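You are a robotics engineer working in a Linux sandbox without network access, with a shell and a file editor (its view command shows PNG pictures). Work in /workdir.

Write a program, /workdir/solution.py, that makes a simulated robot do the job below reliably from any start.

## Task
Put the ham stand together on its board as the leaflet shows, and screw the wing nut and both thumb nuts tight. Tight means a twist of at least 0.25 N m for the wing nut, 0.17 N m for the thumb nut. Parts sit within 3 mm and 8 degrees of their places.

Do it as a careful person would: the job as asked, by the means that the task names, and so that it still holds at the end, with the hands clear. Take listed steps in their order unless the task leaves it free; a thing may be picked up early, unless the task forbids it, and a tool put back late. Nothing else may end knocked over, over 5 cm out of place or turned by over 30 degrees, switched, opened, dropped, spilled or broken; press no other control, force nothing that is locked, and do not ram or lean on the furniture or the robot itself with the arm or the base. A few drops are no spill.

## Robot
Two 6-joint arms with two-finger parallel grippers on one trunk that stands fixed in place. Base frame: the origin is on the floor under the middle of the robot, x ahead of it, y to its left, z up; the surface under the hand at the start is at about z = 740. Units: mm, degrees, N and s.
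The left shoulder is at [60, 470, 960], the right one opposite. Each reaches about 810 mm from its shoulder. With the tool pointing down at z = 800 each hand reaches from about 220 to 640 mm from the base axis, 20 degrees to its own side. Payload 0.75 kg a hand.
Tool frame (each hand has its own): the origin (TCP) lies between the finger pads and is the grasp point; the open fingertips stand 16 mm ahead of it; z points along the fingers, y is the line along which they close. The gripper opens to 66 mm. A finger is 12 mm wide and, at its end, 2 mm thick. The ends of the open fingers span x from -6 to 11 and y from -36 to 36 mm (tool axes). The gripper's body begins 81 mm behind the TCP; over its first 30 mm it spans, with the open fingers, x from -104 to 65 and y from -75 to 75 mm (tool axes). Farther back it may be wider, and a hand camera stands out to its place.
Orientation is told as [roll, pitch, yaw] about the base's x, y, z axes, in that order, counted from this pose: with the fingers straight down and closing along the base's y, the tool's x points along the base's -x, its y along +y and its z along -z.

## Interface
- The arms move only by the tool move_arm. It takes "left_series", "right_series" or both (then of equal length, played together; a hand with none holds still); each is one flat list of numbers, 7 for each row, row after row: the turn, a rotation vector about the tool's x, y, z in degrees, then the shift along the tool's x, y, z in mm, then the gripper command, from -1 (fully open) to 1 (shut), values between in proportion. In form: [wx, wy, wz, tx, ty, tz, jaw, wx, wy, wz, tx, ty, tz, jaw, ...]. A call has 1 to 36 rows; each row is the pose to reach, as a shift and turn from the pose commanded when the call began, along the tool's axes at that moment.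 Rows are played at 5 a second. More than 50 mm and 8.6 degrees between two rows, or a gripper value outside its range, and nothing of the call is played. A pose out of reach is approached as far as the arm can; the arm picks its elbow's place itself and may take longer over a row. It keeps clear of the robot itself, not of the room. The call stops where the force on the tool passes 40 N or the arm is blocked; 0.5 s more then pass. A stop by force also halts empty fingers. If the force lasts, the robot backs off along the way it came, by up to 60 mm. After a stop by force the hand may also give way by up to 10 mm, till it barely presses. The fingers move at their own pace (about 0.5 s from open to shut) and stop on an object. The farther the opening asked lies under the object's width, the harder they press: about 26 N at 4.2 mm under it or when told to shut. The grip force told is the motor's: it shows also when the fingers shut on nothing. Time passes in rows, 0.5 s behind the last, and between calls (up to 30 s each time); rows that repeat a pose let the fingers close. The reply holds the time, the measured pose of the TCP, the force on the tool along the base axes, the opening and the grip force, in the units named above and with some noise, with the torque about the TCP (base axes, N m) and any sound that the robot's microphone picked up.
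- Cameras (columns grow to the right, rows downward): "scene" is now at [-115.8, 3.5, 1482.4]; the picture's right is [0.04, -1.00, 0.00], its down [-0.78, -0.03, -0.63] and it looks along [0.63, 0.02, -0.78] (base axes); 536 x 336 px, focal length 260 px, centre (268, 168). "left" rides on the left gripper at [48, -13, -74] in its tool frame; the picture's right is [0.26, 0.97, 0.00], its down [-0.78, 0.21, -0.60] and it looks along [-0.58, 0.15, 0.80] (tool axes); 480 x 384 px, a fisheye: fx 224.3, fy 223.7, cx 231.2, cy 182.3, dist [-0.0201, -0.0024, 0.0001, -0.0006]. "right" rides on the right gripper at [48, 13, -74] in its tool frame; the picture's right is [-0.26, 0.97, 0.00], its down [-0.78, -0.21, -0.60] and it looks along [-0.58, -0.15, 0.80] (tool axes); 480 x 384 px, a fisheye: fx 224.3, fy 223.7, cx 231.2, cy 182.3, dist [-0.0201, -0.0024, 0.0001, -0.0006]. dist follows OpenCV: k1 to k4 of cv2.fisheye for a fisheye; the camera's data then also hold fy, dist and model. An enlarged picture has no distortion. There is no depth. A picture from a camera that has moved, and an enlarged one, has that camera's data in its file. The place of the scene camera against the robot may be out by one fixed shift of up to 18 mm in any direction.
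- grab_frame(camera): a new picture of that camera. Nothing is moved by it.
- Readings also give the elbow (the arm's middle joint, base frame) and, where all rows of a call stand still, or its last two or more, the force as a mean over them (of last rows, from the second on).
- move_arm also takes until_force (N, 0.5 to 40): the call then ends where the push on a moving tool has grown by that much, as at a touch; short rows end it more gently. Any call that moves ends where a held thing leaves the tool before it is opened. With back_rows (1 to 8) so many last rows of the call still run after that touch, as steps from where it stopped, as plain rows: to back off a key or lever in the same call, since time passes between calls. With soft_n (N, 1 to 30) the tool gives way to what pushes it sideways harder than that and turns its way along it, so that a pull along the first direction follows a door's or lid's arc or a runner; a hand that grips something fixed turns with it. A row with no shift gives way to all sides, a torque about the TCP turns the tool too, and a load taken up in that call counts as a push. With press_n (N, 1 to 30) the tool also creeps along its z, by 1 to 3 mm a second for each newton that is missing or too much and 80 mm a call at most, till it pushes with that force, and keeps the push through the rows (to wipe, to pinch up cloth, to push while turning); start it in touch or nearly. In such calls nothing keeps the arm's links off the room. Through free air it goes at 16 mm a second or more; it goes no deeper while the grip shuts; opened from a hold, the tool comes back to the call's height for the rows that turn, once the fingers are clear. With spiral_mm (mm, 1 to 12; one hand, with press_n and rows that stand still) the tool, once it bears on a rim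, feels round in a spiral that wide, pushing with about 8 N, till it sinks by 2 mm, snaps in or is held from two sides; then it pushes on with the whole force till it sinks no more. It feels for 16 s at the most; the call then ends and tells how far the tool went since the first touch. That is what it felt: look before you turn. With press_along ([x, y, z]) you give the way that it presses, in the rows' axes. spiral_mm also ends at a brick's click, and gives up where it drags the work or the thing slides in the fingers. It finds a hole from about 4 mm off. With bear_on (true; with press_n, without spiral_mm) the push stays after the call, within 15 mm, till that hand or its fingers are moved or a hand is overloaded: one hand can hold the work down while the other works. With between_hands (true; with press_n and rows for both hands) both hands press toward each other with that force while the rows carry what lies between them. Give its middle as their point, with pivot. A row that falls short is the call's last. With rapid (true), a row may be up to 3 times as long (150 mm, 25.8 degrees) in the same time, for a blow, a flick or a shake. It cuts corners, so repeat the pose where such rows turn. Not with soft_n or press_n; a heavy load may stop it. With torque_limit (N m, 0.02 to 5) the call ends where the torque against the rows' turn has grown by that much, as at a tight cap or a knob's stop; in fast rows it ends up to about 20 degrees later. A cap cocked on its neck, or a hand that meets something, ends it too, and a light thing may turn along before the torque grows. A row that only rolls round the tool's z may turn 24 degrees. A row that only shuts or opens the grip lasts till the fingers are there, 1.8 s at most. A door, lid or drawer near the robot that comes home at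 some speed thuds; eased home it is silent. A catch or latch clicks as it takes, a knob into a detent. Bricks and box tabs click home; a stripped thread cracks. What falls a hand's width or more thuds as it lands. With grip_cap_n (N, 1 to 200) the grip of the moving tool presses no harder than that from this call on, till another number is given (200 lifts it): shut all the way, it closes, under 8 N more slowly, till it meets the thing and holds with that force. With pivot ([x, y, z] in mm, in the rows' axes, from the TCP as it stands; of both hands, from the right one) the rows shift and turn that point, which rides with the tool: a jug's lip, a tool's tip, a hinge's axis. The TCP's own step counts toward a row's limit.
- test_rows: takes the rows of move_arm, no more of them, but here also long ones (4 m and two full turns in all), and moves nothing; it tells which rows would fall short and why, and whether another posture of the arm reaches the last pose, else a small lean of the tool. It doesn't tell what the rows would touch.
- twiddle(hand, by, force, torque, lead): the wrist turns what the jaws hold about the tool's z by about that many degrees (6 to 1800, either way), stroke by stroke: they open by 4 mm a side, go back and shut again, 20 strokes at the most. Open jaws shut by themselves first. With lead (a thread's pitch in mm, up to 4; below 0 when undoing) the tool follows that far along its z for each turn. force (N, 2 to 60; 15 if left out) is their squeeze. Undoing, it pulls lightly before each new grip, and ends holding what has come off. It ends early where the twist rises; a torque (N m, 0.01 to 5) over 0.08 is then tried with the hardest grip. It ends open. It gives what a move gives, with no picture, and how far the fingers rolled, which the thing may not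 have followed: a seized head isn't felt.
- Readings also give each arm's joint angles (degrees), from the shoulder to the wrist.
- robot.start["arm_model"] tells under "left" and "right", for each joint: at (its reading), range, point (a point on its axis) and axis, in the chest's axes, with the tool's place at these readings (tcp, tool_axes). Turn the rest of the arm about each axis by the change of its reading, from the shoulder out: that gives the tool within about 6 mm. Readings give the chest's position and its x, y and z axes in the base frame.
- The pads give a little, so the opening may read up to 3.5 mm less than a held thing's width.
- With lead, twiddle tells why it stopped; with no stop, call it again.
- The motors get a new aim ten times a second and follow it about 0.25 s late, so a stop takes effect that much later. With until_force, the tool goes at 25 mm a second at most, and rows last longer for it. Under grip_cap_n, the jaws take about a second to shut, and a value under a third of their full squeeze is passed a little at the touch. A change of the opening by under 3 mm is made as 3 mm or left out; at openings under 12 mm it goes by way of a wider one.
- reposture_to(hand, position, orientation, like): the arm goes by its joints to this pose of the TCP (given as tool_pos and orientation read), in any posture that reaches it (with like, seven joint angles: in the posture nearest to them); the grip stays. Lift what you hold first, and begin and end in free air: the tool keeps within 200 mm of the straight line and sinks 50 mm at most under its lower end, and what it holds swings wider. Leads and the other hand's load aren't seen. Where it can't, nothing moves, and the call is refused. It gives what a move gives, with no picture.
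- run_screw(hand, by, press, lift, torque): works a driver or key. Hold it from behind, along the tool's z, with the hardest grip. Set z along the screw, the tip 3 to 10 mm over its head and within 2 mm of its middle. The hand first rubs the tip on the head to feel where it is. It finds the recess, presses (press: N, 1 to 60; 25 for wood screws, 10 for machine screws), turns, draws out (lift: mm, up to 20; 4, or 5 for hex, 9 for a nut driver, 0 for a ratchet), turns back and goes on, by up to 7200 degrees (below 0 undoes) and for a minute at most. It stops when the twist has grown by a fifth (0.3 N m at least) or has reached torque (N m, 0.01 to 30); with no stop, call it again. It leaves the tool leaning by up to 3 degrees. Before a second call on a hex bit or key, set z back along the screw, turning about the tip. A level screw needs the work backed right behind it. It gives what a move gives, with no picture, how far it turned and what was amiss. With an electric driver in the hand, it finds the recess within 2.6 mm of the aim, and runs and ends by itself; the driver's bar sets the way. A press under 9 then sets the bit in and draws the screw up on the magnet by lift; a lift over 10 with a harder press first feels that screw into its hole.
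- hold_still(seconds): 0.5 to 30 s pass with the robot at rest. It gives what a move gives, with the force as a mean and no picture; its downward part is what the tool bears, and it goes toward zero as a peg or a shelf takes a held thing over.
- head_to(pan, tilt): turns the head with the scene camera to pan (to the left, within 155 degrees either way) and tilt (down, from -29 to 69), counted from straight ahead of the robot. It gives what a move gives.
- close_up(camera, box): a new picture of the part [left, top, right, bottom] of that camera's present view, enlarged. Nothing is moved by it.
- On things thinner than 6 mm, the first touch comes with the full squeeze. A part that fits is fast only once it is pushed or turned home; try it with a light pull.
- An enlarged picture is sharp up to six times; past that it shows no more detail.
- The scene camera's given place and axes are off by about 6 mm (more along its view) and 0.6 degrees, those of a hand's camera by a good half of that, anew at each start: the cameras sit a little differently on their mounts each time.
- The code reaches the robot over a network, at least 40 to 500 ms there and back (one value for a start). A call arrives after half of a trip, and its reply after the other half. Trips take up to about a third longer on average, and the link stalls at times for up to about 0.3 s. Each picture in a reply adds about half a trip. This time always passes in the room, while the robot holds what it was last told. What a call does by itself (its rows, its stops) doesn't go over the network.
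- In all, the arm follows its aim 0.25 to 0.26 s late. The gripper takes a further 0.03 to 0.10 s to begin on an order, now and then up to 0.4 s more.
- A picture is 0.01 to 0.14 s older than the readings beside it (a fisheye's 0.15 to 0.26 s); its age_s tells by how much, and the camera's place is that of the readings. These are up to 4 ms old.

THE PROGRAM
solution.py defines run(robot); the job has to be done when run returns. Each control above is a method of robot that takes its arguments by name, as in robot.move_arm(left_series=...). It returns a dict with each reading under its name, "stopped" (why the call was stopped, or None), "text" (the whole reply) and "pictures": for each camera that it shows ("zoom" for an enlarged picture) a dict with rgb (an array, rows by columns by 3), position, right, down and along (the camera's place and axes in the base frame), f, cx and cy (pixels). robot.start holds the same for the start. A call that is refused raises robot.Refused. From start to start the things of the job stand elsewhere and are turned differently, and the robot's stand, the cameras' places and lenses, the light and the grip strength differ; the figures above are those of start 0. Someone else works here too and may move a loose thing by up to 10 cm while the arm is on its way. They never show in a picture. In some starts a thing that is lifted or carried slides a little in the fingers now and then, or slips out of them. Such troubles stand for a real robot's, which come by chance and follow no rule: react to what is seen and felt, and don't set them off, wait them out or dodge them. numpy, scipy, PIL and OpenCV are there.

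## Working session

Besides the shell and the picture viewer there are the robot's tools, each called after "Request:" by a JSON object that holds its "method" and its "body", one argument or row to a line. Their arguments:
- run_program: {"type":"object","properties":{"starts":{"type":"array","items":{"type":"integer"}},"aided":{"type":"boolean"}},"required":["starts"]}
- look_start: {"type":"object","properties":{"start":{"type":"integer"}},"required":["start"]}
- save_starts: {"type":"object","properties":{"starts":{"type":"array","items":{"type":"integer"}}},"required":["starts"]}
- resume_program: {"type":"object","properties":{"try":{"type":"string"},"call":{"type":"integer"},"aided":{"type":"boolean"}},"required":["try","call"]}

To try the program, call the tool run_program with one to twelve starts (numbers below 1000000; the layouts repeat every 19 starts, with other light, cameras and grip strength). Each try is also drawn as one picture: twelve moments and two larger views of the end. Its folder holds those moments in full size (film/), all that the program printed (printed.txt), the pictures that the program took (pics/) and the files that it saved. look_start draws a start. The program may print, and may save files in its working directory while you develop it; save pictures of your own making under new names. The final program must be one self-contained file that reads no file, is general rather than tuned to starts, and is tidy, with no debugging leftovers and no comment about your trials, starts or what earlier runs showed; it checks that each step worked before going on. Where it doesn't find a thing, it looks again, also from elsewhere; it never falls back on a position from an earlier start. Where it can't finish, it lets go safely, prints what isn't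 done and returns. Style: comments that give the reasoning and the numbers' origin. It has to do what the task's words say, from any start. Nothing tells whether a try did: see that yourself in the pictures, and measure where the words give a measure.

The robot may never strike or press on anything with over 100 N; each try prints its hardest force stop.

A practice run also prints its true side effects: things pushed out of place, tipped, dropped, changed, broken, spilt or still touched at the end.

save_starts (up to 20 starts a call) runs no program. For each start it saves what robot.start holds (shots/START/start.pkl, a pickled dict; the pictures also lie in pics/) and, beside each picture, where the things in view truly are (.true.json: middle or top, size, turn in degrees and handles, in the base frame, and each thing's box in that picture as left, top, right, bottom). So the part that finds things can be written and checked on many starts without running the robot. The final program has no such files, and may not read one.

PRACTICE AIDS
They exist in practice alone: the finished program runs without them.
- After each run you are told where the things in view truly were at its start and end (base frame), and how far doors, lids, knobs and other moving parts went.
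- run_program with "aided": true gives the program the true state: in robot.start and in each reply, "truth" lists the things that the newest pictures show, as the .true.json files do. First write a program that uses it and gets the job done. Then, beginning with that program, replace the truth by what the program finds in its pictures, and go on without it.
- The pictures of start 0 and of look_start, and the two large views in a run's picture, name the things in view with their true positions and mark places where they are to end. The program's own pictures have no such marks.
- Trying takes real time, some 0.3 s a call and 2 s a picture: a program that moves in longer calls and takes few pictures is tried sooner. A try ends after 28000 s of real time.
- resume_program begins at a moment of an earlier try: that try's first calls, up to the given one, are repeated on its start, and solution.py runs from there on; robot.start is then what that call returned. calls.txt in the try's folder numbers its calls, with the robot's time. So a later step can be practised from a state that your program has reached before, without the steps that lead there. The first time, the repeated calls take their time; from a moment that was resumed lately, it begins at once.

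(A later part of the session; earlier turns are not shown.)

```bash
cd /workdir/dev; cat e_hand.py h_eyes.py
```

```text
# ---------------------------------------------------------------------------
# The arms. Link lengths and limits are those of robot.start["arm_model"].
# ---------------------------------------------------------------------------
AXES = np.array([(0, 0, 1), (0, 1, 0), (0, 1, 0), (1, 0, 0), (0, 1, 0), (1, 0, 0)], float)
LINKS = np.array([(0, 0, 0), (0, 0, 0), (59.55, 0, 300), (200, 0, 0), (100, 0, 0), (104.7, 0, 0)])
FLANGE_TO_TCP = pose((95.05, 0, 0), rot((0, 90 * DEG, 0)))
UPPER_ARM, FOREARM, WRIST_TO_TCP = norm(LINKS[2]), 300.0, 199.75
# Kept off the stops, off the stretched elbow (-79) and off the straight wrist (0).
LOWEST, HIGHEST = np.radians([(-120, -95, -62, -150, 12, -170), (120, 64, 82, 150, 120, 170)])
DOWN = np.diag([-1.0, 1.0, -1.0])   # the tool's axes at orientation [0, 0, 0]
FULL_OPENING, FINGERTIP = 66.0, 15.6
PAD_X = 3.5     # the middle of the fingertips lies so far off the tool's z axis
# Measured by moving each joint to and fro: it stops short of its aim by FRICTION
# and hangs beyond it by SAG.
FRICTION = np.radians([0.28, 0.58, 0.38, 0.13, 0.1, 0.27])
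SAG = np.radians([0.0, 0.35, 0.1, 0.0, 0.1, 0.0])
WIND_BACK = np.radians([0.6, 0.8, 0.7, 0.8, 0.8, 1.2])     # enough to take up each joint's slack
JOINT_PACE = np.radians([3.5, 3.5, 3.5, 6, 6, 7])          # in one row of a free move


def chain(shoulder, q):
    """The frames of the six links, then the tool's."""
    frames = [pose(shoulder)]
    for axis, link, angle in zip(AXES, LINKS, q):
        frames.append(frames[-1] @ pose(link, rot(axis * angle)))
    return frames[1:] + [frames[-1] @ FLANGE_TO_TCP]


def joint_angles(shoulder, T):
    """The joint angles for a tool pose, elbow up. Out of reach gives the stretched arm."""
    wrist = T[:3, 3] - WRIST_TO_TCP * T[:3, 2] - shoulder
    d, offset = norm(wrist), np.arctan2(LINKS[2, 0], LINKS[2, 2])
    at_shoulder = np.arccos(np.clip((UPPER_ARM ** 2 + d ** 2 - FOREARM ** 2) / (2 * UPPER_ARM * d), -1, 1))
    at_elbow = np.arccos(np.clip((UPPER_ARM ** 2 + FOREARM ** 2 - d ** 2) / (2 * UPPER_ARM * FOREARM), -1, 1))
    q0 = np.arctan2(wrist[1], wrist[0])
    q1 = np.pi / 2 - np.arctan2(wrist[2], norm(wrist[:2])) - at_shoulder - offset
    q2 = np.pi / 2 + offset - at_elbow
    M = (rot(UP * q0) @ rot((0, q1 + q2, 0))).T @ T[:3, :3] @ FLANGE_TO_TCP[:3, :3].T
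    return np.array([q0, q1, q2, np.arctan2(M[1, 0], -M[2, 0]), np.arccos(np.clip(M[0, 0], -1, 1)),
                     np.arctan2(M[0, 1], M[0, 2])])


def joint_margin(q):
    return min((q - LOWEST).min(), (HIGHEST - q).min())


def joint_line(start, goal, fineness=1):
    n = int(fineness * (abs(goal - start) / JOINT_PACE).max()) + 1
    return [start + (goal - start) * (k + 1) / n for k in range(n)]


def between(A, B, share):
    return pose(A[:3, 3] + share * (B[:3, 3] - A[:3, 3]), A[:3, :3] @ rot(share * rotvec(inv(A) @ B)))


def gap(A, B):
    """Distance in mm and angle in degrees between two poses."""
    return norm(A[:3, 3] - B[:3, 3]), norm(rotvec(inv(A) @ B)) / DEG


def finger_corners(opening, side, depths):
    """A finger is a wedge; these slopes were fitted to its outline in the hand's camera."""
    return [(x, side * (opening / 2 + y), FINGERTIP - d)
            for d in depths for x in (-1.3 - 0.34 * d, 9.0 + 0.185 * d) for y in (0.088 * d - 0.06, 1.21 + 0.467 * d)]


def fingertips_shape(opening):
    s = Shape()
    for side in (-1, 1):
        corners = finger_corners(opening, side, (0, 24))
        s.solid(corners)
        for a, b in ((0, 2), (2, 3), (0, 4), (3, 7)):   # the edges of its outline
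            s.line(corners[a], corners[b], 0.15)
    return s


# The gripper's body as boxes in the tool's axes: rail, hand camera, bracket, motor.
GRIPPER_BOXES = (((-34, 34), (-75, 75), (-120, -81)), ((34, 62), (-26, 26), (-125, -62)),
                 ((-104, -34), (-28, 28), (-150, -81)), ((-30, 30), (-30, 30), (-200, -120)))


def gripper_shape(opening):
    s = Shape()
    for side in (-1, 1):
        s.solid(finger_corners(opening, side, (0, 55)))
        s.box((-18, 18), side * (opening / 2 + np.array([0, 28])), (-81, FINGERTIP - 55))
    for box in GRIPPER_BOXES[:1] + GRIPPER_BOXES[2:]:
        s.box(*box)
    return s


class Trouble(Exception):
    """A step didn't work out; it may on another try."""


class Stopped(Trouble):
    """A move ended early: the arm met something, or lost what it held."""


class Hand:
    """An arm as a frame of the belief. Its states are the errors of its joint readings:
    a fixed offset, a give under its own weight, and a rest that changes as it moves."""
    OFFSET = np.radians([0.7, 0.9, 0.9, 2.0, 2.0, 3.5])
    GIVE = np.radians([0.4, 0.4])
    REST = np.radians([0.1, 0.1, 0.12, 0.25, 0.25, 0.3])

    def __init__(self, robot, belief, side):
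        self.robot, self.side, self.sign = robot, side, 1 if side == "left" else -1
        start = robot.start
        self.shoulder = np.add(start["chest position"], start["arm_model"][side]["point"][1])
        self.value, self.q, self.known_pose = np.zeros(14), None, (None, None)
        belief.enrol(self, np.r_[self.OFFSET, self.GIVE, self.REST])
        self.read(start)
        self.aim, self.way = self.reading, np.zeros(6)
        self.opening, self.shut = FULL_OPENING, False
        self.held, self.transfer = None, None
        self.mount = inv(self.reading) @ camera_pose(start["pictures"][side])
        self.camera = Frame(belief, self.mount, spread(2.5, 3.4, 0.35, 0.35), parent=self)
        self.fingers = Frame(belief, np.eye(4), np.zeros(6), parent=self)
        self.lens = View(start["pictures"][side], self.camera)

    def nudge(self, d):
        self.value = self.value + d

    def error_basis(self, q):
        """How the joints' errors follow from the states; the give goes with each lever."""
        fore = np.cos(q[1] + q[2])
        levers = np.zeros((6, 2))
        levers[1, 0], levers[2, 1] = 0.6 * fore + 0.8 * np.sin(q[1] + 0.2), fore
        return np.c_[np.eye(6), levers, np.eye(6)]

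    @property
    def true_q(self):
        return self.q + self.error_basis(self.q) @ self.value

    @property
    def T(self):
        key = (self.q.tobytes(), self.value.tobytes())
        if key != self.known_pose[0]:
            self.known_pose = key, chain(self.shoulder, self.true_q)[-1]
        return self.known_pose[1]

    def jacobian(self):
        frames = chain(self.shoulder, self.true_q)
        turns = np.array([F[:3, :3] @ axis for F, axis in zip(frames, AXES)])
        twists = np.c_[np.cross([F[:3, 3] for F in frames[:6]], turns), turns].T
        J = np.zeros((6, len(self.belief.cov)))
        J[:, self.at] = twists @ self.error_basis(self.q)
        return J

    def joints_for(self, T):
        """What the joints will read when the tool truly is at T."""
        q = joint_angles(self.shoulder, T)
        return q - self.error_basis(q) @ self.value

    def read(self, reply):
        turn = Rotation.from_euler("xyz", reply[self.side + "_orientation"], degrees=True).as_matrix()
        self.width, self.upthrust = reply[self.side + "_grip_width"], reply[self.side + "_ft_force"][2]
        self.take_reading(pose(reply[self.side + "_tool_pos"], turn @ DOWN))

    def take_reading(self, T):
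        q = joint_angles(self.shoulder, T)
        if self.q is not None:      # the rest is new after a move of some 30 degrees
            keep = np.exp(-(abs(q - self.q) + 0.3 * abs(q - self.q).max()) / (30 * DEG))
            self.belief.fade(self.at[8:], keep, self.REST * np.sqrt(1 - keep ** 2))
            self.value = np.r_[self.value[:8], self.value[8:] * keep]
        self.reading, self.q = T, q

    def bodies(self):
        """What of this arm may hide things from a camera."""
        frames, forearm = chain(self.shoulder, self.true_q), Shape()
        forearm.box((-30, 320), (-32, 32), (-32, 32))
        return [Body(self.T, gripper_shape(self.width), 1.5), Body(frames[2], forearm, 5.0)]

    # --- Motion. The robot doesn't tell its aim, so it is tracked here. ---
    def aims_along(self, path):
        """Aims that lead each joint by its friction, in the way that it moves."""
        aims, last = [], self.q
        for q in path:
            moving = abs(q - last) > 0.1 * DEG
            self.way, last = np.where(moving, np.sign(q - last), self.way), np.where(moving, q, last)
            aims.append(chain(self.shoulder, q + self.way * FRICTION - SAG)[-1])
        return aims

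    def rows_through(self, aims, pace):
        """Fill in rows so that none is longer than pace mm or pace / 5 degrees."""
        rows, last = [], self.aim
        for aim in aims:
            mm, degrees = gap(last, aim)
            n = int(max(mm / pace, degrees / min(8.0, 1 + pace / 5))) + 1
            rows += [between(last, aim, (k + 1) / n) for k in range(n)]
            last = aim
        return rows

    @property
    def jaw(self):
        return 1.0 if self.shut else 1 - 2 * self.opening / FULL_OPENING

    def series(self, rows):
        steps = [inv(self.aim) @ row for row in rows]
        return [float(x) for D in steps for x in (*rotvec(D) / DEG, *D[:3, 3], self.jaw)]

    def account(self, reply, aim):
        """Take in the reply to a move toward this aim; a stop puts the aim where the tool is."""
        self.read(reply)
        self.aim = self.reading if reply["stopped"] else aim
        if reply["stopped"]:
            self.way = np.zeros(6)

    def anchor(self, share=1.0):
        """At rest in free air the aim leads the reading by the friction: let the tracked aim
        agree with that. Whatever a move fell short by is thus made up for in the next."""
        self.aim = between(self.aim, chain(self.shoulder, self.q + self.way * FRICTION - SAG)[-1], share)

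    def play(self, aims, pace=30.0, **options):
        return play_together({self: aims}, pace, **options)

    def work_jaws(self, shut):
        self.shut = shut
        try:
            self.play([self.aim] * 2)
        except Stopped:     # a stop halts the fingers, too
            self.play([self.aim] * 2)

    def grip(self):
        self.work_jaws(True)

    def release(self):
        self.work_jaws(False)

    def relax(self):
        """Aim at where the tool is, with no lead: it then pushes on nothing and stays put."""
        self.way = np.zeros(6)
        self.play(self.aims_along([self.q]))

    def roll(self, degrees, pace=23.0, shift=(0, 0, 0), pivot=0.0, **options):
        """Shift the aim, then turn the tool by pace degrees in a row, about a line that lies
        pivot mm off its z axis. Returns whether the call ended at the torque limit."""
        turns = np.linspace(0, degrees, int(abs(degrees) / pace) + 2)
        first = pose(self.aim[:3, :3].T @ shift)
        steps = [(turn, first @ flat(pivot, yaw=turn * DEG) @ flat(-pivot)) for turn in (*turns, degrees)]
        series = [float(x) for turn, D in steps for x in (0, 0, turn, *D[:3, 3], self.jaw)]
        reply = self.robot.move_arm(**{self.side + "_series": series}, **options)
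        self.account(reply, self.aim @ steps[-1][1])
        note("roll", round(degrees), "q5", self.q[5] / DEG, "at", self.T[:3, 3], "F", reply[self.side + "_ft_force"], "M", reply[self.side + "_wrist_torque"], "w", self.width, reply[self.side + "_finger_force"], level=2)  # DEV
        if reply["stopped"]:
            self.relax()
        return "torque" in (reply["stopped"] or "")

    def follow(self, way):
        """Go through these true joint angles, halting at each so as not to cut the corner."""
        path = [q for a, b in zip(way, way[1:]) for q in joint_line(a, b) + [b]]
        self.play(self.aims_along([q - self.error_basis(q) @ self.value for q in path + path[-1:]]), 48.0)
        self.anchor()

    def line(self, start, goal, step):
        n = int(max(gap(start, goal)[0] / step, gap(start, goal)[1] / 5)) + 1
        return [self.joints_for(between(start, goal, (k + 1) / n)) for k in range(n)]

    def glide(self, goal, pace=15.0, start=None, **options):
        """Move the tool along a straight line."""
        path = self.line(self.T if start is None else start, goal, 0.9 * pace)
        return self.play(self.aims_along(path), pace, **options)

    def sink(self, depth, pace, **options):
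        """Lower the aim straight down. No joint is led anew, so none jumps sideways."""
        return self.play([shifted(self.aim, UP * -depth)], pace, **options)

    def lift(self, height):
        self.glide(shifted(self.T, UP * height), 8.0)
        self.anchor()

    def arrive(self, goal, rise=0.0, tolerance=0.6, tries=4):
        """Come down to a pose exactly, from rise mm above it.

        Friction leaves a plain move some millimetres off, but the same approach repeats to
        half a millimetre if every joint comes from the same side. So the joints are wound
        back, the approach is rehearsed, and what it missed by is added to the next."""
        top, target = shifted(goal, UP * rise), self.joints_for(goal)
        way = np.where(self.joints_for(shifted(goal, UP * -1)) >= target, 1.0, -1.0)
        for attempt in range(tries):
            over = self.joints_for(top)
            path = self.line(self.T, top, 12)[:-1] if gap(self.T, top)[0] > 12 else []
            path += [over - way * WIND_BACK * share for share in (1, 1, 0.67, 0.33, 0)]
            aims = self.aims_along(path + (self.line(top, goal, 6) if rise else []))
            self.play(aims + aims[-1:], 20.0)
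            if self.T[2, 3] - goal[2, 3] > 3 and self.upthrust > 9:     # in free air it reads under 5 N
                raise Stopped("something is in the way")
            miss = self.miss(goal)
            self.anchor(1.0 if miss > 2 else 0.5)   # half of a small miss is mere scatter
            note("arrive", self.side, (self.T[:3, 3] - goal[:3, 3]).round(1), round(gap(self.T, goal)[1], 2), self.upthrust, level=2)  # DEV
            if miss < tolerance:
                break
        return miss

    def miss(self, goal):
        """How far the fingertips, or the underside of what they hold, are off their place. Less
        counts where the jaws will centre a thing anyway, and in the height of a part over its pins."""
        point = self.held.value[:3, 3] if self.held else UP * FINGERTIP
        off = carry(self.T, point) - carry(goal, point)
        off = off * (1, 1, 0.3) if self.held else off @ goal[:3, :3] * (1, 0.6, 0.8)
        return norm(off) + 0.2 * gap(self.T, goal)[1]


def play_together(aims, pace, **options):
    """Play the hands' aims, in as many calls as it takes. Returns the last reply."""
    rows = {hand: hand.rows_through(poses, pace) for hand, poses in aims.items()}
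    count = max(map(len, rows.values()))
    rows = {hand: r + r[-1:] * (count - len(r)) for hand, r in rows.items()}
    done = 0
    while done < count:
        n = 1   # a call has 36 rows at most, and its turns must stay under a half turn
        while n < min(36, count - done) and all(gap(h.aim, r[done + n])[1] < 165 for h, r in rows.items()):
            n += 1
        series = {hand.side + "_series": hand.series(r[done:done + n]) for hand, r in rows.items()}
        reply = next(iter(aims)).robot.move_arm(**series, **options)
        done += n
        for hand, r in rows.items():
            hand.account(reply, r[done - 1])
        if reply["stopped"]:
            raise Stopped(reply["stopped"])
    return reply


# ---------------------------------------------------------------------------
# Looking: enlarged pictures of just what matters, fitted into the belief
# ---------------------------------------------------------------------------
class Eyes:
    """Takes the pictures. Like a Hand it has a side, a camera and a lens: the scene camera's."""
    side = "scene"

    def __init__(self, robot, table, hands):
        self.robot, self.table, self.hands, self.belief = robot, table, hands, table.belief
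        robot.head_to(pan=0, tilt=52)
        picture = robot.grab_frame(camera="scene")["pictures"]["scene"]
        self.camera = Frame(self.belief, camera_pose(picture), spread(12, 12, 0.6, 0.6))
        self.lens = View(picture, self.camera)

    def enlarge(self, source, low, high):
        box = np.r_[np.maximum(np.floor(low), 0), np.minimum(np.ceil(high), source.lens.size)]
        picture = self.robot.close_up(camera=source.side, box=[int(x) for x in box])["pictures"]["zoom"]
        if source is not self:      # the picture tells the newest reading of the arm
            source.take_reading(camera_pose(picture) @ inv(source.mount))
        return picture

    def survey(self):
        """The whole table, stitched from six enlarged pictures."""
        whole = self.robot.grab_frame(camera="scene")["pictures"]["scene"]
        grid = table_grid(20).reshape(-1, 3)
        uv = np.clip(self.lens.project(np.vstack([grid, grid[grid[:, 0] < 580] + 170 * UP])), 0, self.lens.size)
        us, vs = (np.linspace(uv[:, k].min(), uv[:, k].max(), n + 1) for k, n in ((0, 3), (1, 2)))
        tiles = [self.enlarge(self, (us[i] - 2, vs[j] - 2), (us[i + 1] + 2, vs[j + 1] + 2))
                 for i in range(3) for j in range(2)]
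        return View(stitch(whole, tiles), self.camera)

    def zoom(self, source, points, margin):
        """A view of these points with so many mm about them, or None if they are out of sight."""
        lens = source.lens
        uv = lens.project(np.reshape(points, (-1, 1, 3)) + margin * np.vstack([np.eye(3), -np.eye(3)])).reshape(-1, 2)
        if lens.contains(uv).mean() < 0.2:
            return None
        uv = np.clip(uv, 0, lens.size)
        shape = lens.size if source is self else np.full(2, lens.size.min())
        size = shape * np.clip((np.ptp(uv, axis=0) / shape).max(), 1 / 6, 1)    # sharp up to six times
        low = np.clip((uv.min(0) + uv.max(0) - size) / 2, 0, lens.size - size)
        return View(self.enlarge(source, low, low + size), source.camera)

    def blockers(self):
        return self.table.known + [body for hand in self.hands for body in hand.bodies()]

    def see(self, view, things, least=0.55, blockers=None):
        """Learn from a view if it shows the things where the belief allows them to be.
        Returns the support, or 0 if they don't show."""
        if view is None:
            return 0.0
        before = self.belief.save()
        was = [t.T for t in things]  # DEV
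        sightings = fit_edges(self.belief, [view], things, blockers or self.blockers())
        counts = [len(s.points) for s in sightings]
        support = np.average([s.support for s in sightings], weights=counts) if sum(counts) >= 15 else 0.0
        record(self, view, things, sightings, support, was, before)  # DEV
        if support < least:
            self.belief.restore(before)
            return 0.0
        return support

    def insist(self, view, things, allow, guesses):
        """See the things after allow(guess) has let them move, with ever bolder guesses until one
        fits well. A bolder one has to do clearly better to be kept. Returns the best support."""
        before = self.belief.save()
        best, kept = 0.0, before
        for guess in guesses if view else ():
            allow(guess)
            support = self.see(view, things)
            if support > best + 0.06:
                best, kept = support, self.belief.save()
            self.belief.restore(before)
            if support > 0.72:
                break
        self.belief.restore(kept)
        return best

    def outline(self, thing):
        return carry(thing.T, np.vstack(thing.shape.corners))

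    def look_at(self, source, thing):
        """Whether a loose thing is still about where it was; if so, its pose is sharpened."""
        margin = 8 + 3 * thing.doubt(source.camera, thing.middle)
        turn = bool(thing.kind.period)
        moves = spread(0.3, 0.05, 0.05, 0.5 * turn), spread(4, 1, 2, 10 * turn)
        return self.insist(self.zoom(source, self.outline(thing), margin), [thing], thing.loosen, moves)

    def learn_mount(self, hand):
        """Find where the hand's camera sits against the fingers, from a narrow and a wide opening."""
        for opening in (60, 20, 60):
            hand.opening = opening
            hand.release()
            hand.fingers.shape, hand.fingers.name = fingertips_shape(hand.width), "fingers"
            points = carry(hand.T, np.vstack(hand.fingers.shape.corners))
            view = self.zoom(hand, points, 2 + 3 * hand.fingers.doubt(hand.camera, hand.T[:3, 3]))
            self.see(view, [hand.fingers], 0.7, [hand.fingers])
        return hand.fingers.doubt(hand.camera, hand.T[:3, 3]) < 0.7
```

```bash
cd /workdir/dev; cat g_layout.py z_dev.py script.py build.py dry.sh
```

```text
# ---------------------------------------------------------------------------
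# Who takes what where. The thumb nuts are turned with an upright tool 260 mm over
# the table, which a hand can do only within about 510 mm of its shoulder. So the
# board is first drawn near one hand, and parts that it couldn't reach later are
# passed over to its side.
# ---------------------------------------------------------------------------
AWKWARD = 7.0       # a Transfer that costs more has little room or reach to spare
# M8 and M6: the pitch; how high over its seat a nut stands when the thread takes; the task's
# torque and half as much again; an opening that passes the nut; and where on the pads the nut
# is held: a round one rolls off their edge unless it is near their middle.
Thread = collections.namedtuple("Thread", "pitch length torque opening pad_x")
THREADS = {WING_NUT: Thread(1.25, 7.5, 0.38, 52, 0.0), THUMB_NUT: Thread(1.0, 5.2, 0.26, 44, 3.0)}


class Seat:
    """A part's place on the finished stand, in the board's axes. It goes onto base, whose pins or
    rim it meets entry mm above that place. There it has some play, in mm and in degrees of turn."""

    def __init__(self, base, x, y, z, yaw, entry, play):
        self.base, self.T, self.entry = base, flat(x, y, BOARD_TOP + z, yaw * DEG), entry
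        self.play = spread(play[0], 0.15, 0.2, play[1])


class Layout:
    def __init__(self, table, hands):
        self.table, self.hands = table, hands
        t = table
        self.seats = {      # in the leaflet's order
            t.cradle: Seat(t.board, PINS_X, 0, 0, 0, 15.7, (0.6, 1.0)),
            t.dish: Seat(t.board, RING_X, 0, 0, 0, 6.5, (1.0, 0.0)),
            t.upright: Seat(t.board, ROD_X, 0, 0, 0, 178, (0.7, 1.5)),
            t.arm: Seat(t.board, ROD_X + 15, 0, 140, 0, 38, (0.7, 1.5)),
            t.wing_nut: Seat(t.board, ROD_X, 0, 160, 0, 18, (0.15, 3.0)),
            t.yoke: Seat(t.arm, SOCKET_X, 0, 142, 0, 18, (0.5, 2.5)),
            t.bar: Seat(t.yoke, SOCKET_X, 0, 222, 90, 24, (0.6, 1.0)),
            t.nuts[0]: Seat(t.yoke, SOCKET_X, 36, 234, 0, 12, (0.15, 0.0)),
            t.nuts[1]: Seat(t.yoke, SOCKET_X, -36, 234, 0, 12, (0.15, 0.0)),
        }
        self.movable = [t.bar, t.wing_nut, *t.nuts]
        self.way = []       # the poses that the board is still to go through

    def seat_pose(self, thing, planned=False):
        """The place of a part: by the plan, or taken from what it goes onto as that really stands."""
        base = self.table.board if planned else self.seats[thing].base
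        on_base = inv(self.seats[base].T) if base in self.seats else np.eye(4)
        return base.T @ on_base @ self.seats[thing].T

    def offset(self, thing):
        return inv(self.seat_pose(thing)) @ thing.T

    def height(self, thing):
        """How far a part is over its place."""
        return self.offset(thing)[2, 3]

    def settle(self, thing, height=0.0):
        """Take a part to be on its seat, turned as it was last seen, give or take its play."""
        seat, turn = self.seats[thing], yaw_of(self.offset(thing))
        thing.put(inv(seat.base.T) @ self.seat_pose(thing) @ flat(z=height, yaw=turn), seat.play, seat.base)

    def bodies(self, *without):
        return [t for t in self.table.known if t not in without] + self.table.clutter

    def nearest_hand(self, T):
        return min(self.hands, key=lambda h: norm(h.shoulder - T[:3, 3]))

    def plan_step(self, thing, source):
        """The Transfer of a part to its seat, in the room as it will be at its turn."""
        order = list(self.seats)
        earlier = order[:order.index(thing)]
        bodies = self.bodies(thing, *earlier) + [Body(self.seat_pose(t, planned=True), t.shape) for t in earlier]
        choices = [g for g in GRIPS[thing.kind] if g.lean == 0 or thing.kind not in THREADS]
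        targets = turned_variants(thing.kind, self.seat_pose(thing, planned=True))
        return plan_transfer(self.hands, thing.shape, choices, source, targets, self.seats[thing].entry + HOVER, bodies)

    def is_swept(self, thing, T):
        """Whether the board, on its way, would come too close to a thing at T."""
        points = carry(T, points_on_shape(thing.shape, 15))
        poses = self.board_sweep(self.way)
        gaps = [self.table.board.shape.distance(carry(inv(B), points)).min() for B in poses]
        return min(gaps) < min(gaps[0] - 2, 20)

    def is_free(self, thing, T):
        """Whether a thing at T leaves room for the fingers and for the board's way."""
        points = carry(T, points_on_shape(thing.shape, 15))
        return not self.is_swept(thing, T) and all(
            b.shape.distance(carry(inv(b.T), points)).min() > 25 for b in self.bodies(thing, *self.table.trays))

    def is_on_board(self, thing):
        return self.table.ground(thing.T[None, :3, 3])[0] == TABLE_Z + BOARD_TOP

    def spots(self, thing, hands):
        """Free poses for a thing that these hands reach, the handiest first, no two close together."""
        places = self.table.free_places(min(thing.kind.radius, 40) + 8)
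        reach = np.array([norm((places - hand.shoulder)[:, :2]) for hand in hands])
        cost = (np.maximum(0, abs(reach - 390) - 70) ** 2).sum(0) / 100 + 0.03 * norm(places - thing.T[:3, 3])
        tried, ahead = [], yaw_of(self.table.board.T)
        for k in np.argsort(cost):
            if len(tried) < 10 and reach[:, k].max() < 680 and all(norm(places[k] - other) > 35 for other in tried):
                for yaw in (ahead + np.pi / 2, ahead) if thing.kind.period else (0,):
                    T = flat(*places[k], yaw)
                    if self.table.is_level(carry(T, np.vstack(thing.shape.corners))) and self.is_free(thing, T):
                        tried.append(places[k])
                        yield T

    def plan_to(self, hands, thing, source, target):
        return plan_transfer(hands, thing.shape, GRIPS[thing.kind], source, turned_variants(thing.kind, target),
                             HOVER, self.bodies(thing))

    def plan_move(self, thing, spots):
        """A cheap Transfer of a thing to one of the first spots that a hand can take it to."""
        plans = (self.plan_to(self.hands, thing, thing.T, T) for T in spots)
        return min(itertools.islice(filter(None, plans), 3), key=lambda p: p.cost, default=None)

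    def plan_hop(self, thing):
        """The next Transfer on a part's way to a place from which it can go to its seat."""
        def is_handy(T):
            step = self.plan_step(thing, T)
            return step is not None and step.cost < AWKWARD

        taker = self.nearest_hand(self.seat_pose(thing, planned=True))
        if self.plan_to([taker], thing, thing.T, thing.T):
            return self.plan_move(thing, filter(is_handy, self.spots(thing, [taker])))
        # The other hand has to pass it over, mostly by the gap between the dish and the cradle.
        gap_spots = [self.table.board.T @ flat(GAP_X, y, BOARD_TOP, 90 * DEG)
                     for y in (-48, -22, 0, 22, 48) if abs(y) + thing.kind.radius < 72]
        pairs = [(self.plan_to(self.hands, thing, thing.T, T), self.plan_to([taker], thing, T, T))
                 for T in gap_spots + list(self.spots(thing, self.hands))]
        return min(filter(all, pairs), key=lambda p: p[0].cost + p[1].cost, default=[None])[0]

    def board_sweep(self, way):
        poses = [self.table.board.T]
        for goal in way:
            poses += [between(poses[-1], goal, share) for share in (0.2, 0.4, 0.6, 0.8, 1.0)]
        return poses

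    def board_cost(self, x, y, yaw):
        """How awkward the rest of the job is with the board at these poses (arrays)."""
        def at(bx, by):
            return np.stack([x + bx * np.cos(yaw) - by * np.sin(yaw), y + bx * np.sin(yaw) + by * np.cos(yaw)], -1)

        def beyond(value, limit, scale):
            return (np.maximum(0, value - limit) / scale) ** 2

        t = self.table
        studs = np.min([np.maximum(*(norm(at(SOCKET_X, k) - h.shoulder[:2]) for k in (-36, 36))) for h in self.hands], 0)
        yoke = norm(at(SOCKET_X, 0) - self.nearest_hand(t.yoke.T).shoulder[:2])
        rod = norm(at(ROD_X, 0) - self.nearest_hand(t.upright.T).shoulder[:2])
        front = np.min([at(a, b)[..., 0] for a in (-220, 220) for b in (-75, 75)], 0)
        return (beyond(studs, 480, 12) + beyond(yoke, 640, 35) + beyond(rod, 680, 35)
                + beyond(-front, -t.edge - 8, 12) + beyond(-front, -205, 12))

    def plan_board(self, fixed=None):
        """Choose where the board goes, and a way there past all but the small parts that can be moved."""
        board = self.table.board
        self.movable = [t for t in self.movable if t is not fixed]
        now = np.array([*board.T[:2, 3], yaw_of(board.T)])
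        steps = np.mgrid[-300:41:8, -160:161:8, -40:41:4].reshape(3, -1).T * (1, 1, DEG)
        cost = self.board_cost(*(now + steps).T) + norm(steps * (1, 1, 300)) / 150
        self.way = []
        if self.board_cost(*now) < 2:
            return
        points = np.vstack([carry(b.T, points_on_shape(b.shape, 12)) for b in self.bodies(board, *self.movable)])
        points = points[points[:, 2] < TABLE_Z + 30]

        def room(T):
            return (abs(carry(inv(T), points)[:, :2]) - (220, 75)).max(1).min()

        needed = min(8.0, room(board.T) - 1)
        for step in steps[np.argsort(cost)]:
            goal = flat(*now[:2] + step[:2], TABLE_Z, now[2] + step[2])
            if room(goal) > 10:
                for turned in (None, 1, 0):     # straight there, or first toward the robot
                    way = [goal] if turned is None else [flat(goal[0, 3], now[1], TABLE_Z, now[2] + turned * step[2]), goal]
                    if all(room(T) > needed for T in self.board_sweep(way)):
                        self.way = way
                        return

    def plan_drag(self):
        """The two hands' Transfers for the next leg of the board's way, or None.
        A pin creeps along the pads under a steady pull, so the jaws close along its way."""
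        board, goal = self.table.board, self.way[0]
        rod_hand, pair = self.nearest_hand(board.T @ flat(ROD_X)), []
        for hand in self.hands:
            x, choices = (ROD_X, ROD_GRIPS) if hand is rod_hand else (PINS_X, PIN_GRIPS)
            way = carry(inv(board.T) @ goal, (x, 0, 0)) - (x, 0, 0)
            choices = [g.dearer(12 * (1 - abs(g.pose[:3, 1] @ way) / norm(way))) for g in choices]
            pair.append(plan_transfer([hand], board.shape, choices, board.T, [goal], 0, self.bodies(board)))
        return pair if all(pair) else None


# ======================= development harness (not in the final program) =======================
import pickle, time, traceback, glob, os, types
np.set_printoptions(precision=2, suppress=True, linewidth=200)
STATE = types.SimpleNamespace(calls=0, time=0.0, n=0, t0=time.time(), robot=None, reply=None, base=0)


def note(*args, level=1):
    text = " ".join(f"{a:.2f}" if isinstance(a, (float, np.floating)) else str(a) for a in args)
    with open("log.txt", "a") as f:
        f.write(f"{STATE.calls:4d} {STATE.time:6.1f} {time.time() - STATE.t0:5.0f} {'  ' * level}{text}\n")
    if level == 0:
        print(text)


def record(eyes, view, things, sightings, support, was, before):
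    STATE.n += 1
    source = next((h.side for h in eyes.hands if h.camera is view.camera), "scene")
    im = np.clip(view.rgb, 0, 255).astype(np.uint8)[..., ::-1].copy()
    im = cv2.resize(im, None, fx=1.5, fy=1.5, interpolation=cv2.INTER_CUBIC)
    for s in sightings:
        s.linearise()
        for (u, v), k in zip(s.uv, s.matched):
            cv2.circle(im, (int(((u + .5) * 1.5 - .5) * 16), int(((v + .5) * 1.5 - .5) * 16)), 16, (255, 255, 0) if k > .5 else (255, 0, 255), -1, cv2.LINE_AA, 4)
    cv2.putText(im, f"{STATE.n} {source} {things[0].name} {support:.2f}", (5, 20), 0, .7, (255, 255, 255), 2)
    cv2.imwrite(f"v{STATE.n:03d}.jpg", im, [cv2.IMWRITE_JPEG_QUALITY, 85])
    after = eyes.belief.save()
    rel = lambda: [inv(view.camera.T) @ t.T for t in things]
    b = rel(); eyes.belief.restore(before); a = rel(); eyes.belief.restore(after)
    note(f"v{STATE.n}", source, f"{support:.2f}", " ".join(f"{s.thing.name}:{len(s.points)}:{s.support:.2f}" for s in sightings),
         "moved", np.array(gap(a[0], b[0])), level=3)


class Logged:
    def __init__(self, robot):
        self._robot, self.start, self.Refused = robot, robot.start, robot.Refused

    def __getattr__(self, name):
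        def call(**kw):
            r = getattr(self._robot, name)(**kw)
            STATE.calls += 1
            if "time" in r:
                STATE.time, STATE.reply = r["time"], r
            if r.get("truth"):
                STATE.truth = r["truth"]
            if r.get("stopped"):
                note("STOPPED", name, r["stopped"])
            return r
        return call


def _globals():
    g = {}
    for k, v in globals().items():
        if isinstance(v, (type, Kind)) and (not k.startswith("_") or k == "_Job") and (isinstance(v, Kind) or v.__module__ == _Job.__module__):
            g[k.lstrip("_")] = v
            if isinstance(v, Kind):
                g[k + ".shape"] = v.shape
    return g


def checkpoint(name, obj):
    ids = {id(v): k for k, v in _globals().items()}

    class P(pickle.Pickler):
        def persistent_id(self, o):
            return "robot" if isinstance(o, Logged) else ids.get(id(o))

        def reducer_override(self, o):
            if type(o).__name__ in ids.values() and not isinstance(o, type):
                d = dict(o.__dict__)
                if isinstance(o, View):
                    d["responses"], d["rgb"] = {}, None
                return object.__new__, (type(o),), d
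            return NotImplemented
    with open(f"ck_{name}.pkl", "wb") as f:
        P(f).dump((STATE.calls, obj))
    note("checkpoint", name, STATE.calls)


def restore(path, robot):
    g = _globals()

    class U(pickle.Unpickler):
        def persistent_load(self, k):
            return robot if k == "robot" else g[k]
    STATE.calls, obj = U(open(path, "rb")).load()
    return obj


def truth(job):
    """True poses of the parts in the board's axes (aided runs)."""
    r = job.robot.grab_frame(camera="scene")
    ts = r.get("truth") or []
    b = next((t for t in ts if "board" in t["name"]), None)
    if b:
        B = flat(*b["centre"][:2], TABLE_Z, b["yaw"] * DEG)
        note("TRUTH board", b["centre"], b["yaw"])
        for t in ts:
            p = carry(inv(B), t["centre"])
            if t is not b and abs(p[1]) < 75 and abs(p[0]) < 220:
                note("TRUTH", t["name"], p.round(1), round(wrap(t.get("yaw", 0) - b["yaw"], 180), 1), {k: v for k, v in t.items() if k not in ("name", "centre", "yaw", "box", "size", "top")})


_run, _Job = run, Job


def progress(job):
    n = len(job.stand), job.slack, job.oriented
    if n != getattr(STATE, "seen", None):
        STATE.seen = n
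        truth(job); checkpoint(f"s{len(job.stand)}{'a' if job.slack else ''}", job)


def run(robot):
    robot = STATE.robot = Logged(robot)
    try:
        script(robot)
    except Exception:
        note(traceback.format_exc()); print(' | '.join(l.strip() for l in traceback.format_exc().splitlines() if 'File' in l or ':' in l)[-400:])
    note("end", STATE.calls, "calls", STATE.time, "s", round(time.time() - STATE.t0), "real", level=0)


def resumed(robot, name):
    """The checkpoint of that name whose readings match the robot's."""
    best = None
    for path in glob.glob(f"/workdir/runs/{name}"):
        job = restore(path, robot)
        d = sum(norm(h.reading[:3, 3] - robot.start[h.side + "_tool_pos"]) for h in job.hands)
        if best is None or d < best[0]: best = d, path
    note("resumed", best)
    STATE.job = restore(best[1], robot)
    return STATE.job


def script(robot):
    _run(robot)
import sys,glob,re
mode=sys.argv[1] if len(sys.argv)>1 else 'dev'
s=''.join(open(f).read() for f in sorted(glob.glob('/workdir/dev/[a-k]_*.py')))
if mode=='final':
    s=''.join(l for l in s.splitlines(True) if not l.rstrip().endswith('# DEV'))
else:
    s+=open('/workdir/dev/z_dev.py').read()+open(sys.argv[2] if len(sys.argv)>2 else '/workdir/dev/script.py').read()
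compile(s,'solution.py','exec')
open('/workdir/solution.py','w').write(s);print(mode,len(s.splitlines()),'lines')
#!/bin/bash
cd /workdir/dev; s=$1; shift; a=(); b=(); for n in "$@"; do if [ ${#a[@]} -le ${#b[@]} ]; then a+=($n); else b+=($n); fi; done
python3 t13.py $s ${a[@]} > /tmp/a.txt 2>&1 & sleep 1; python3 t13.py $s ${b[@]} > /tmp/b.txt 2>&1; wait
cat /tmp/a.txt /tmp/b.txt | sort -n | sed 's/\. / /g; s/\.\]/]/g; s/ 740\]/]/g; s/  */ /g; s/\[ /[/g' | cut -c1-330
```

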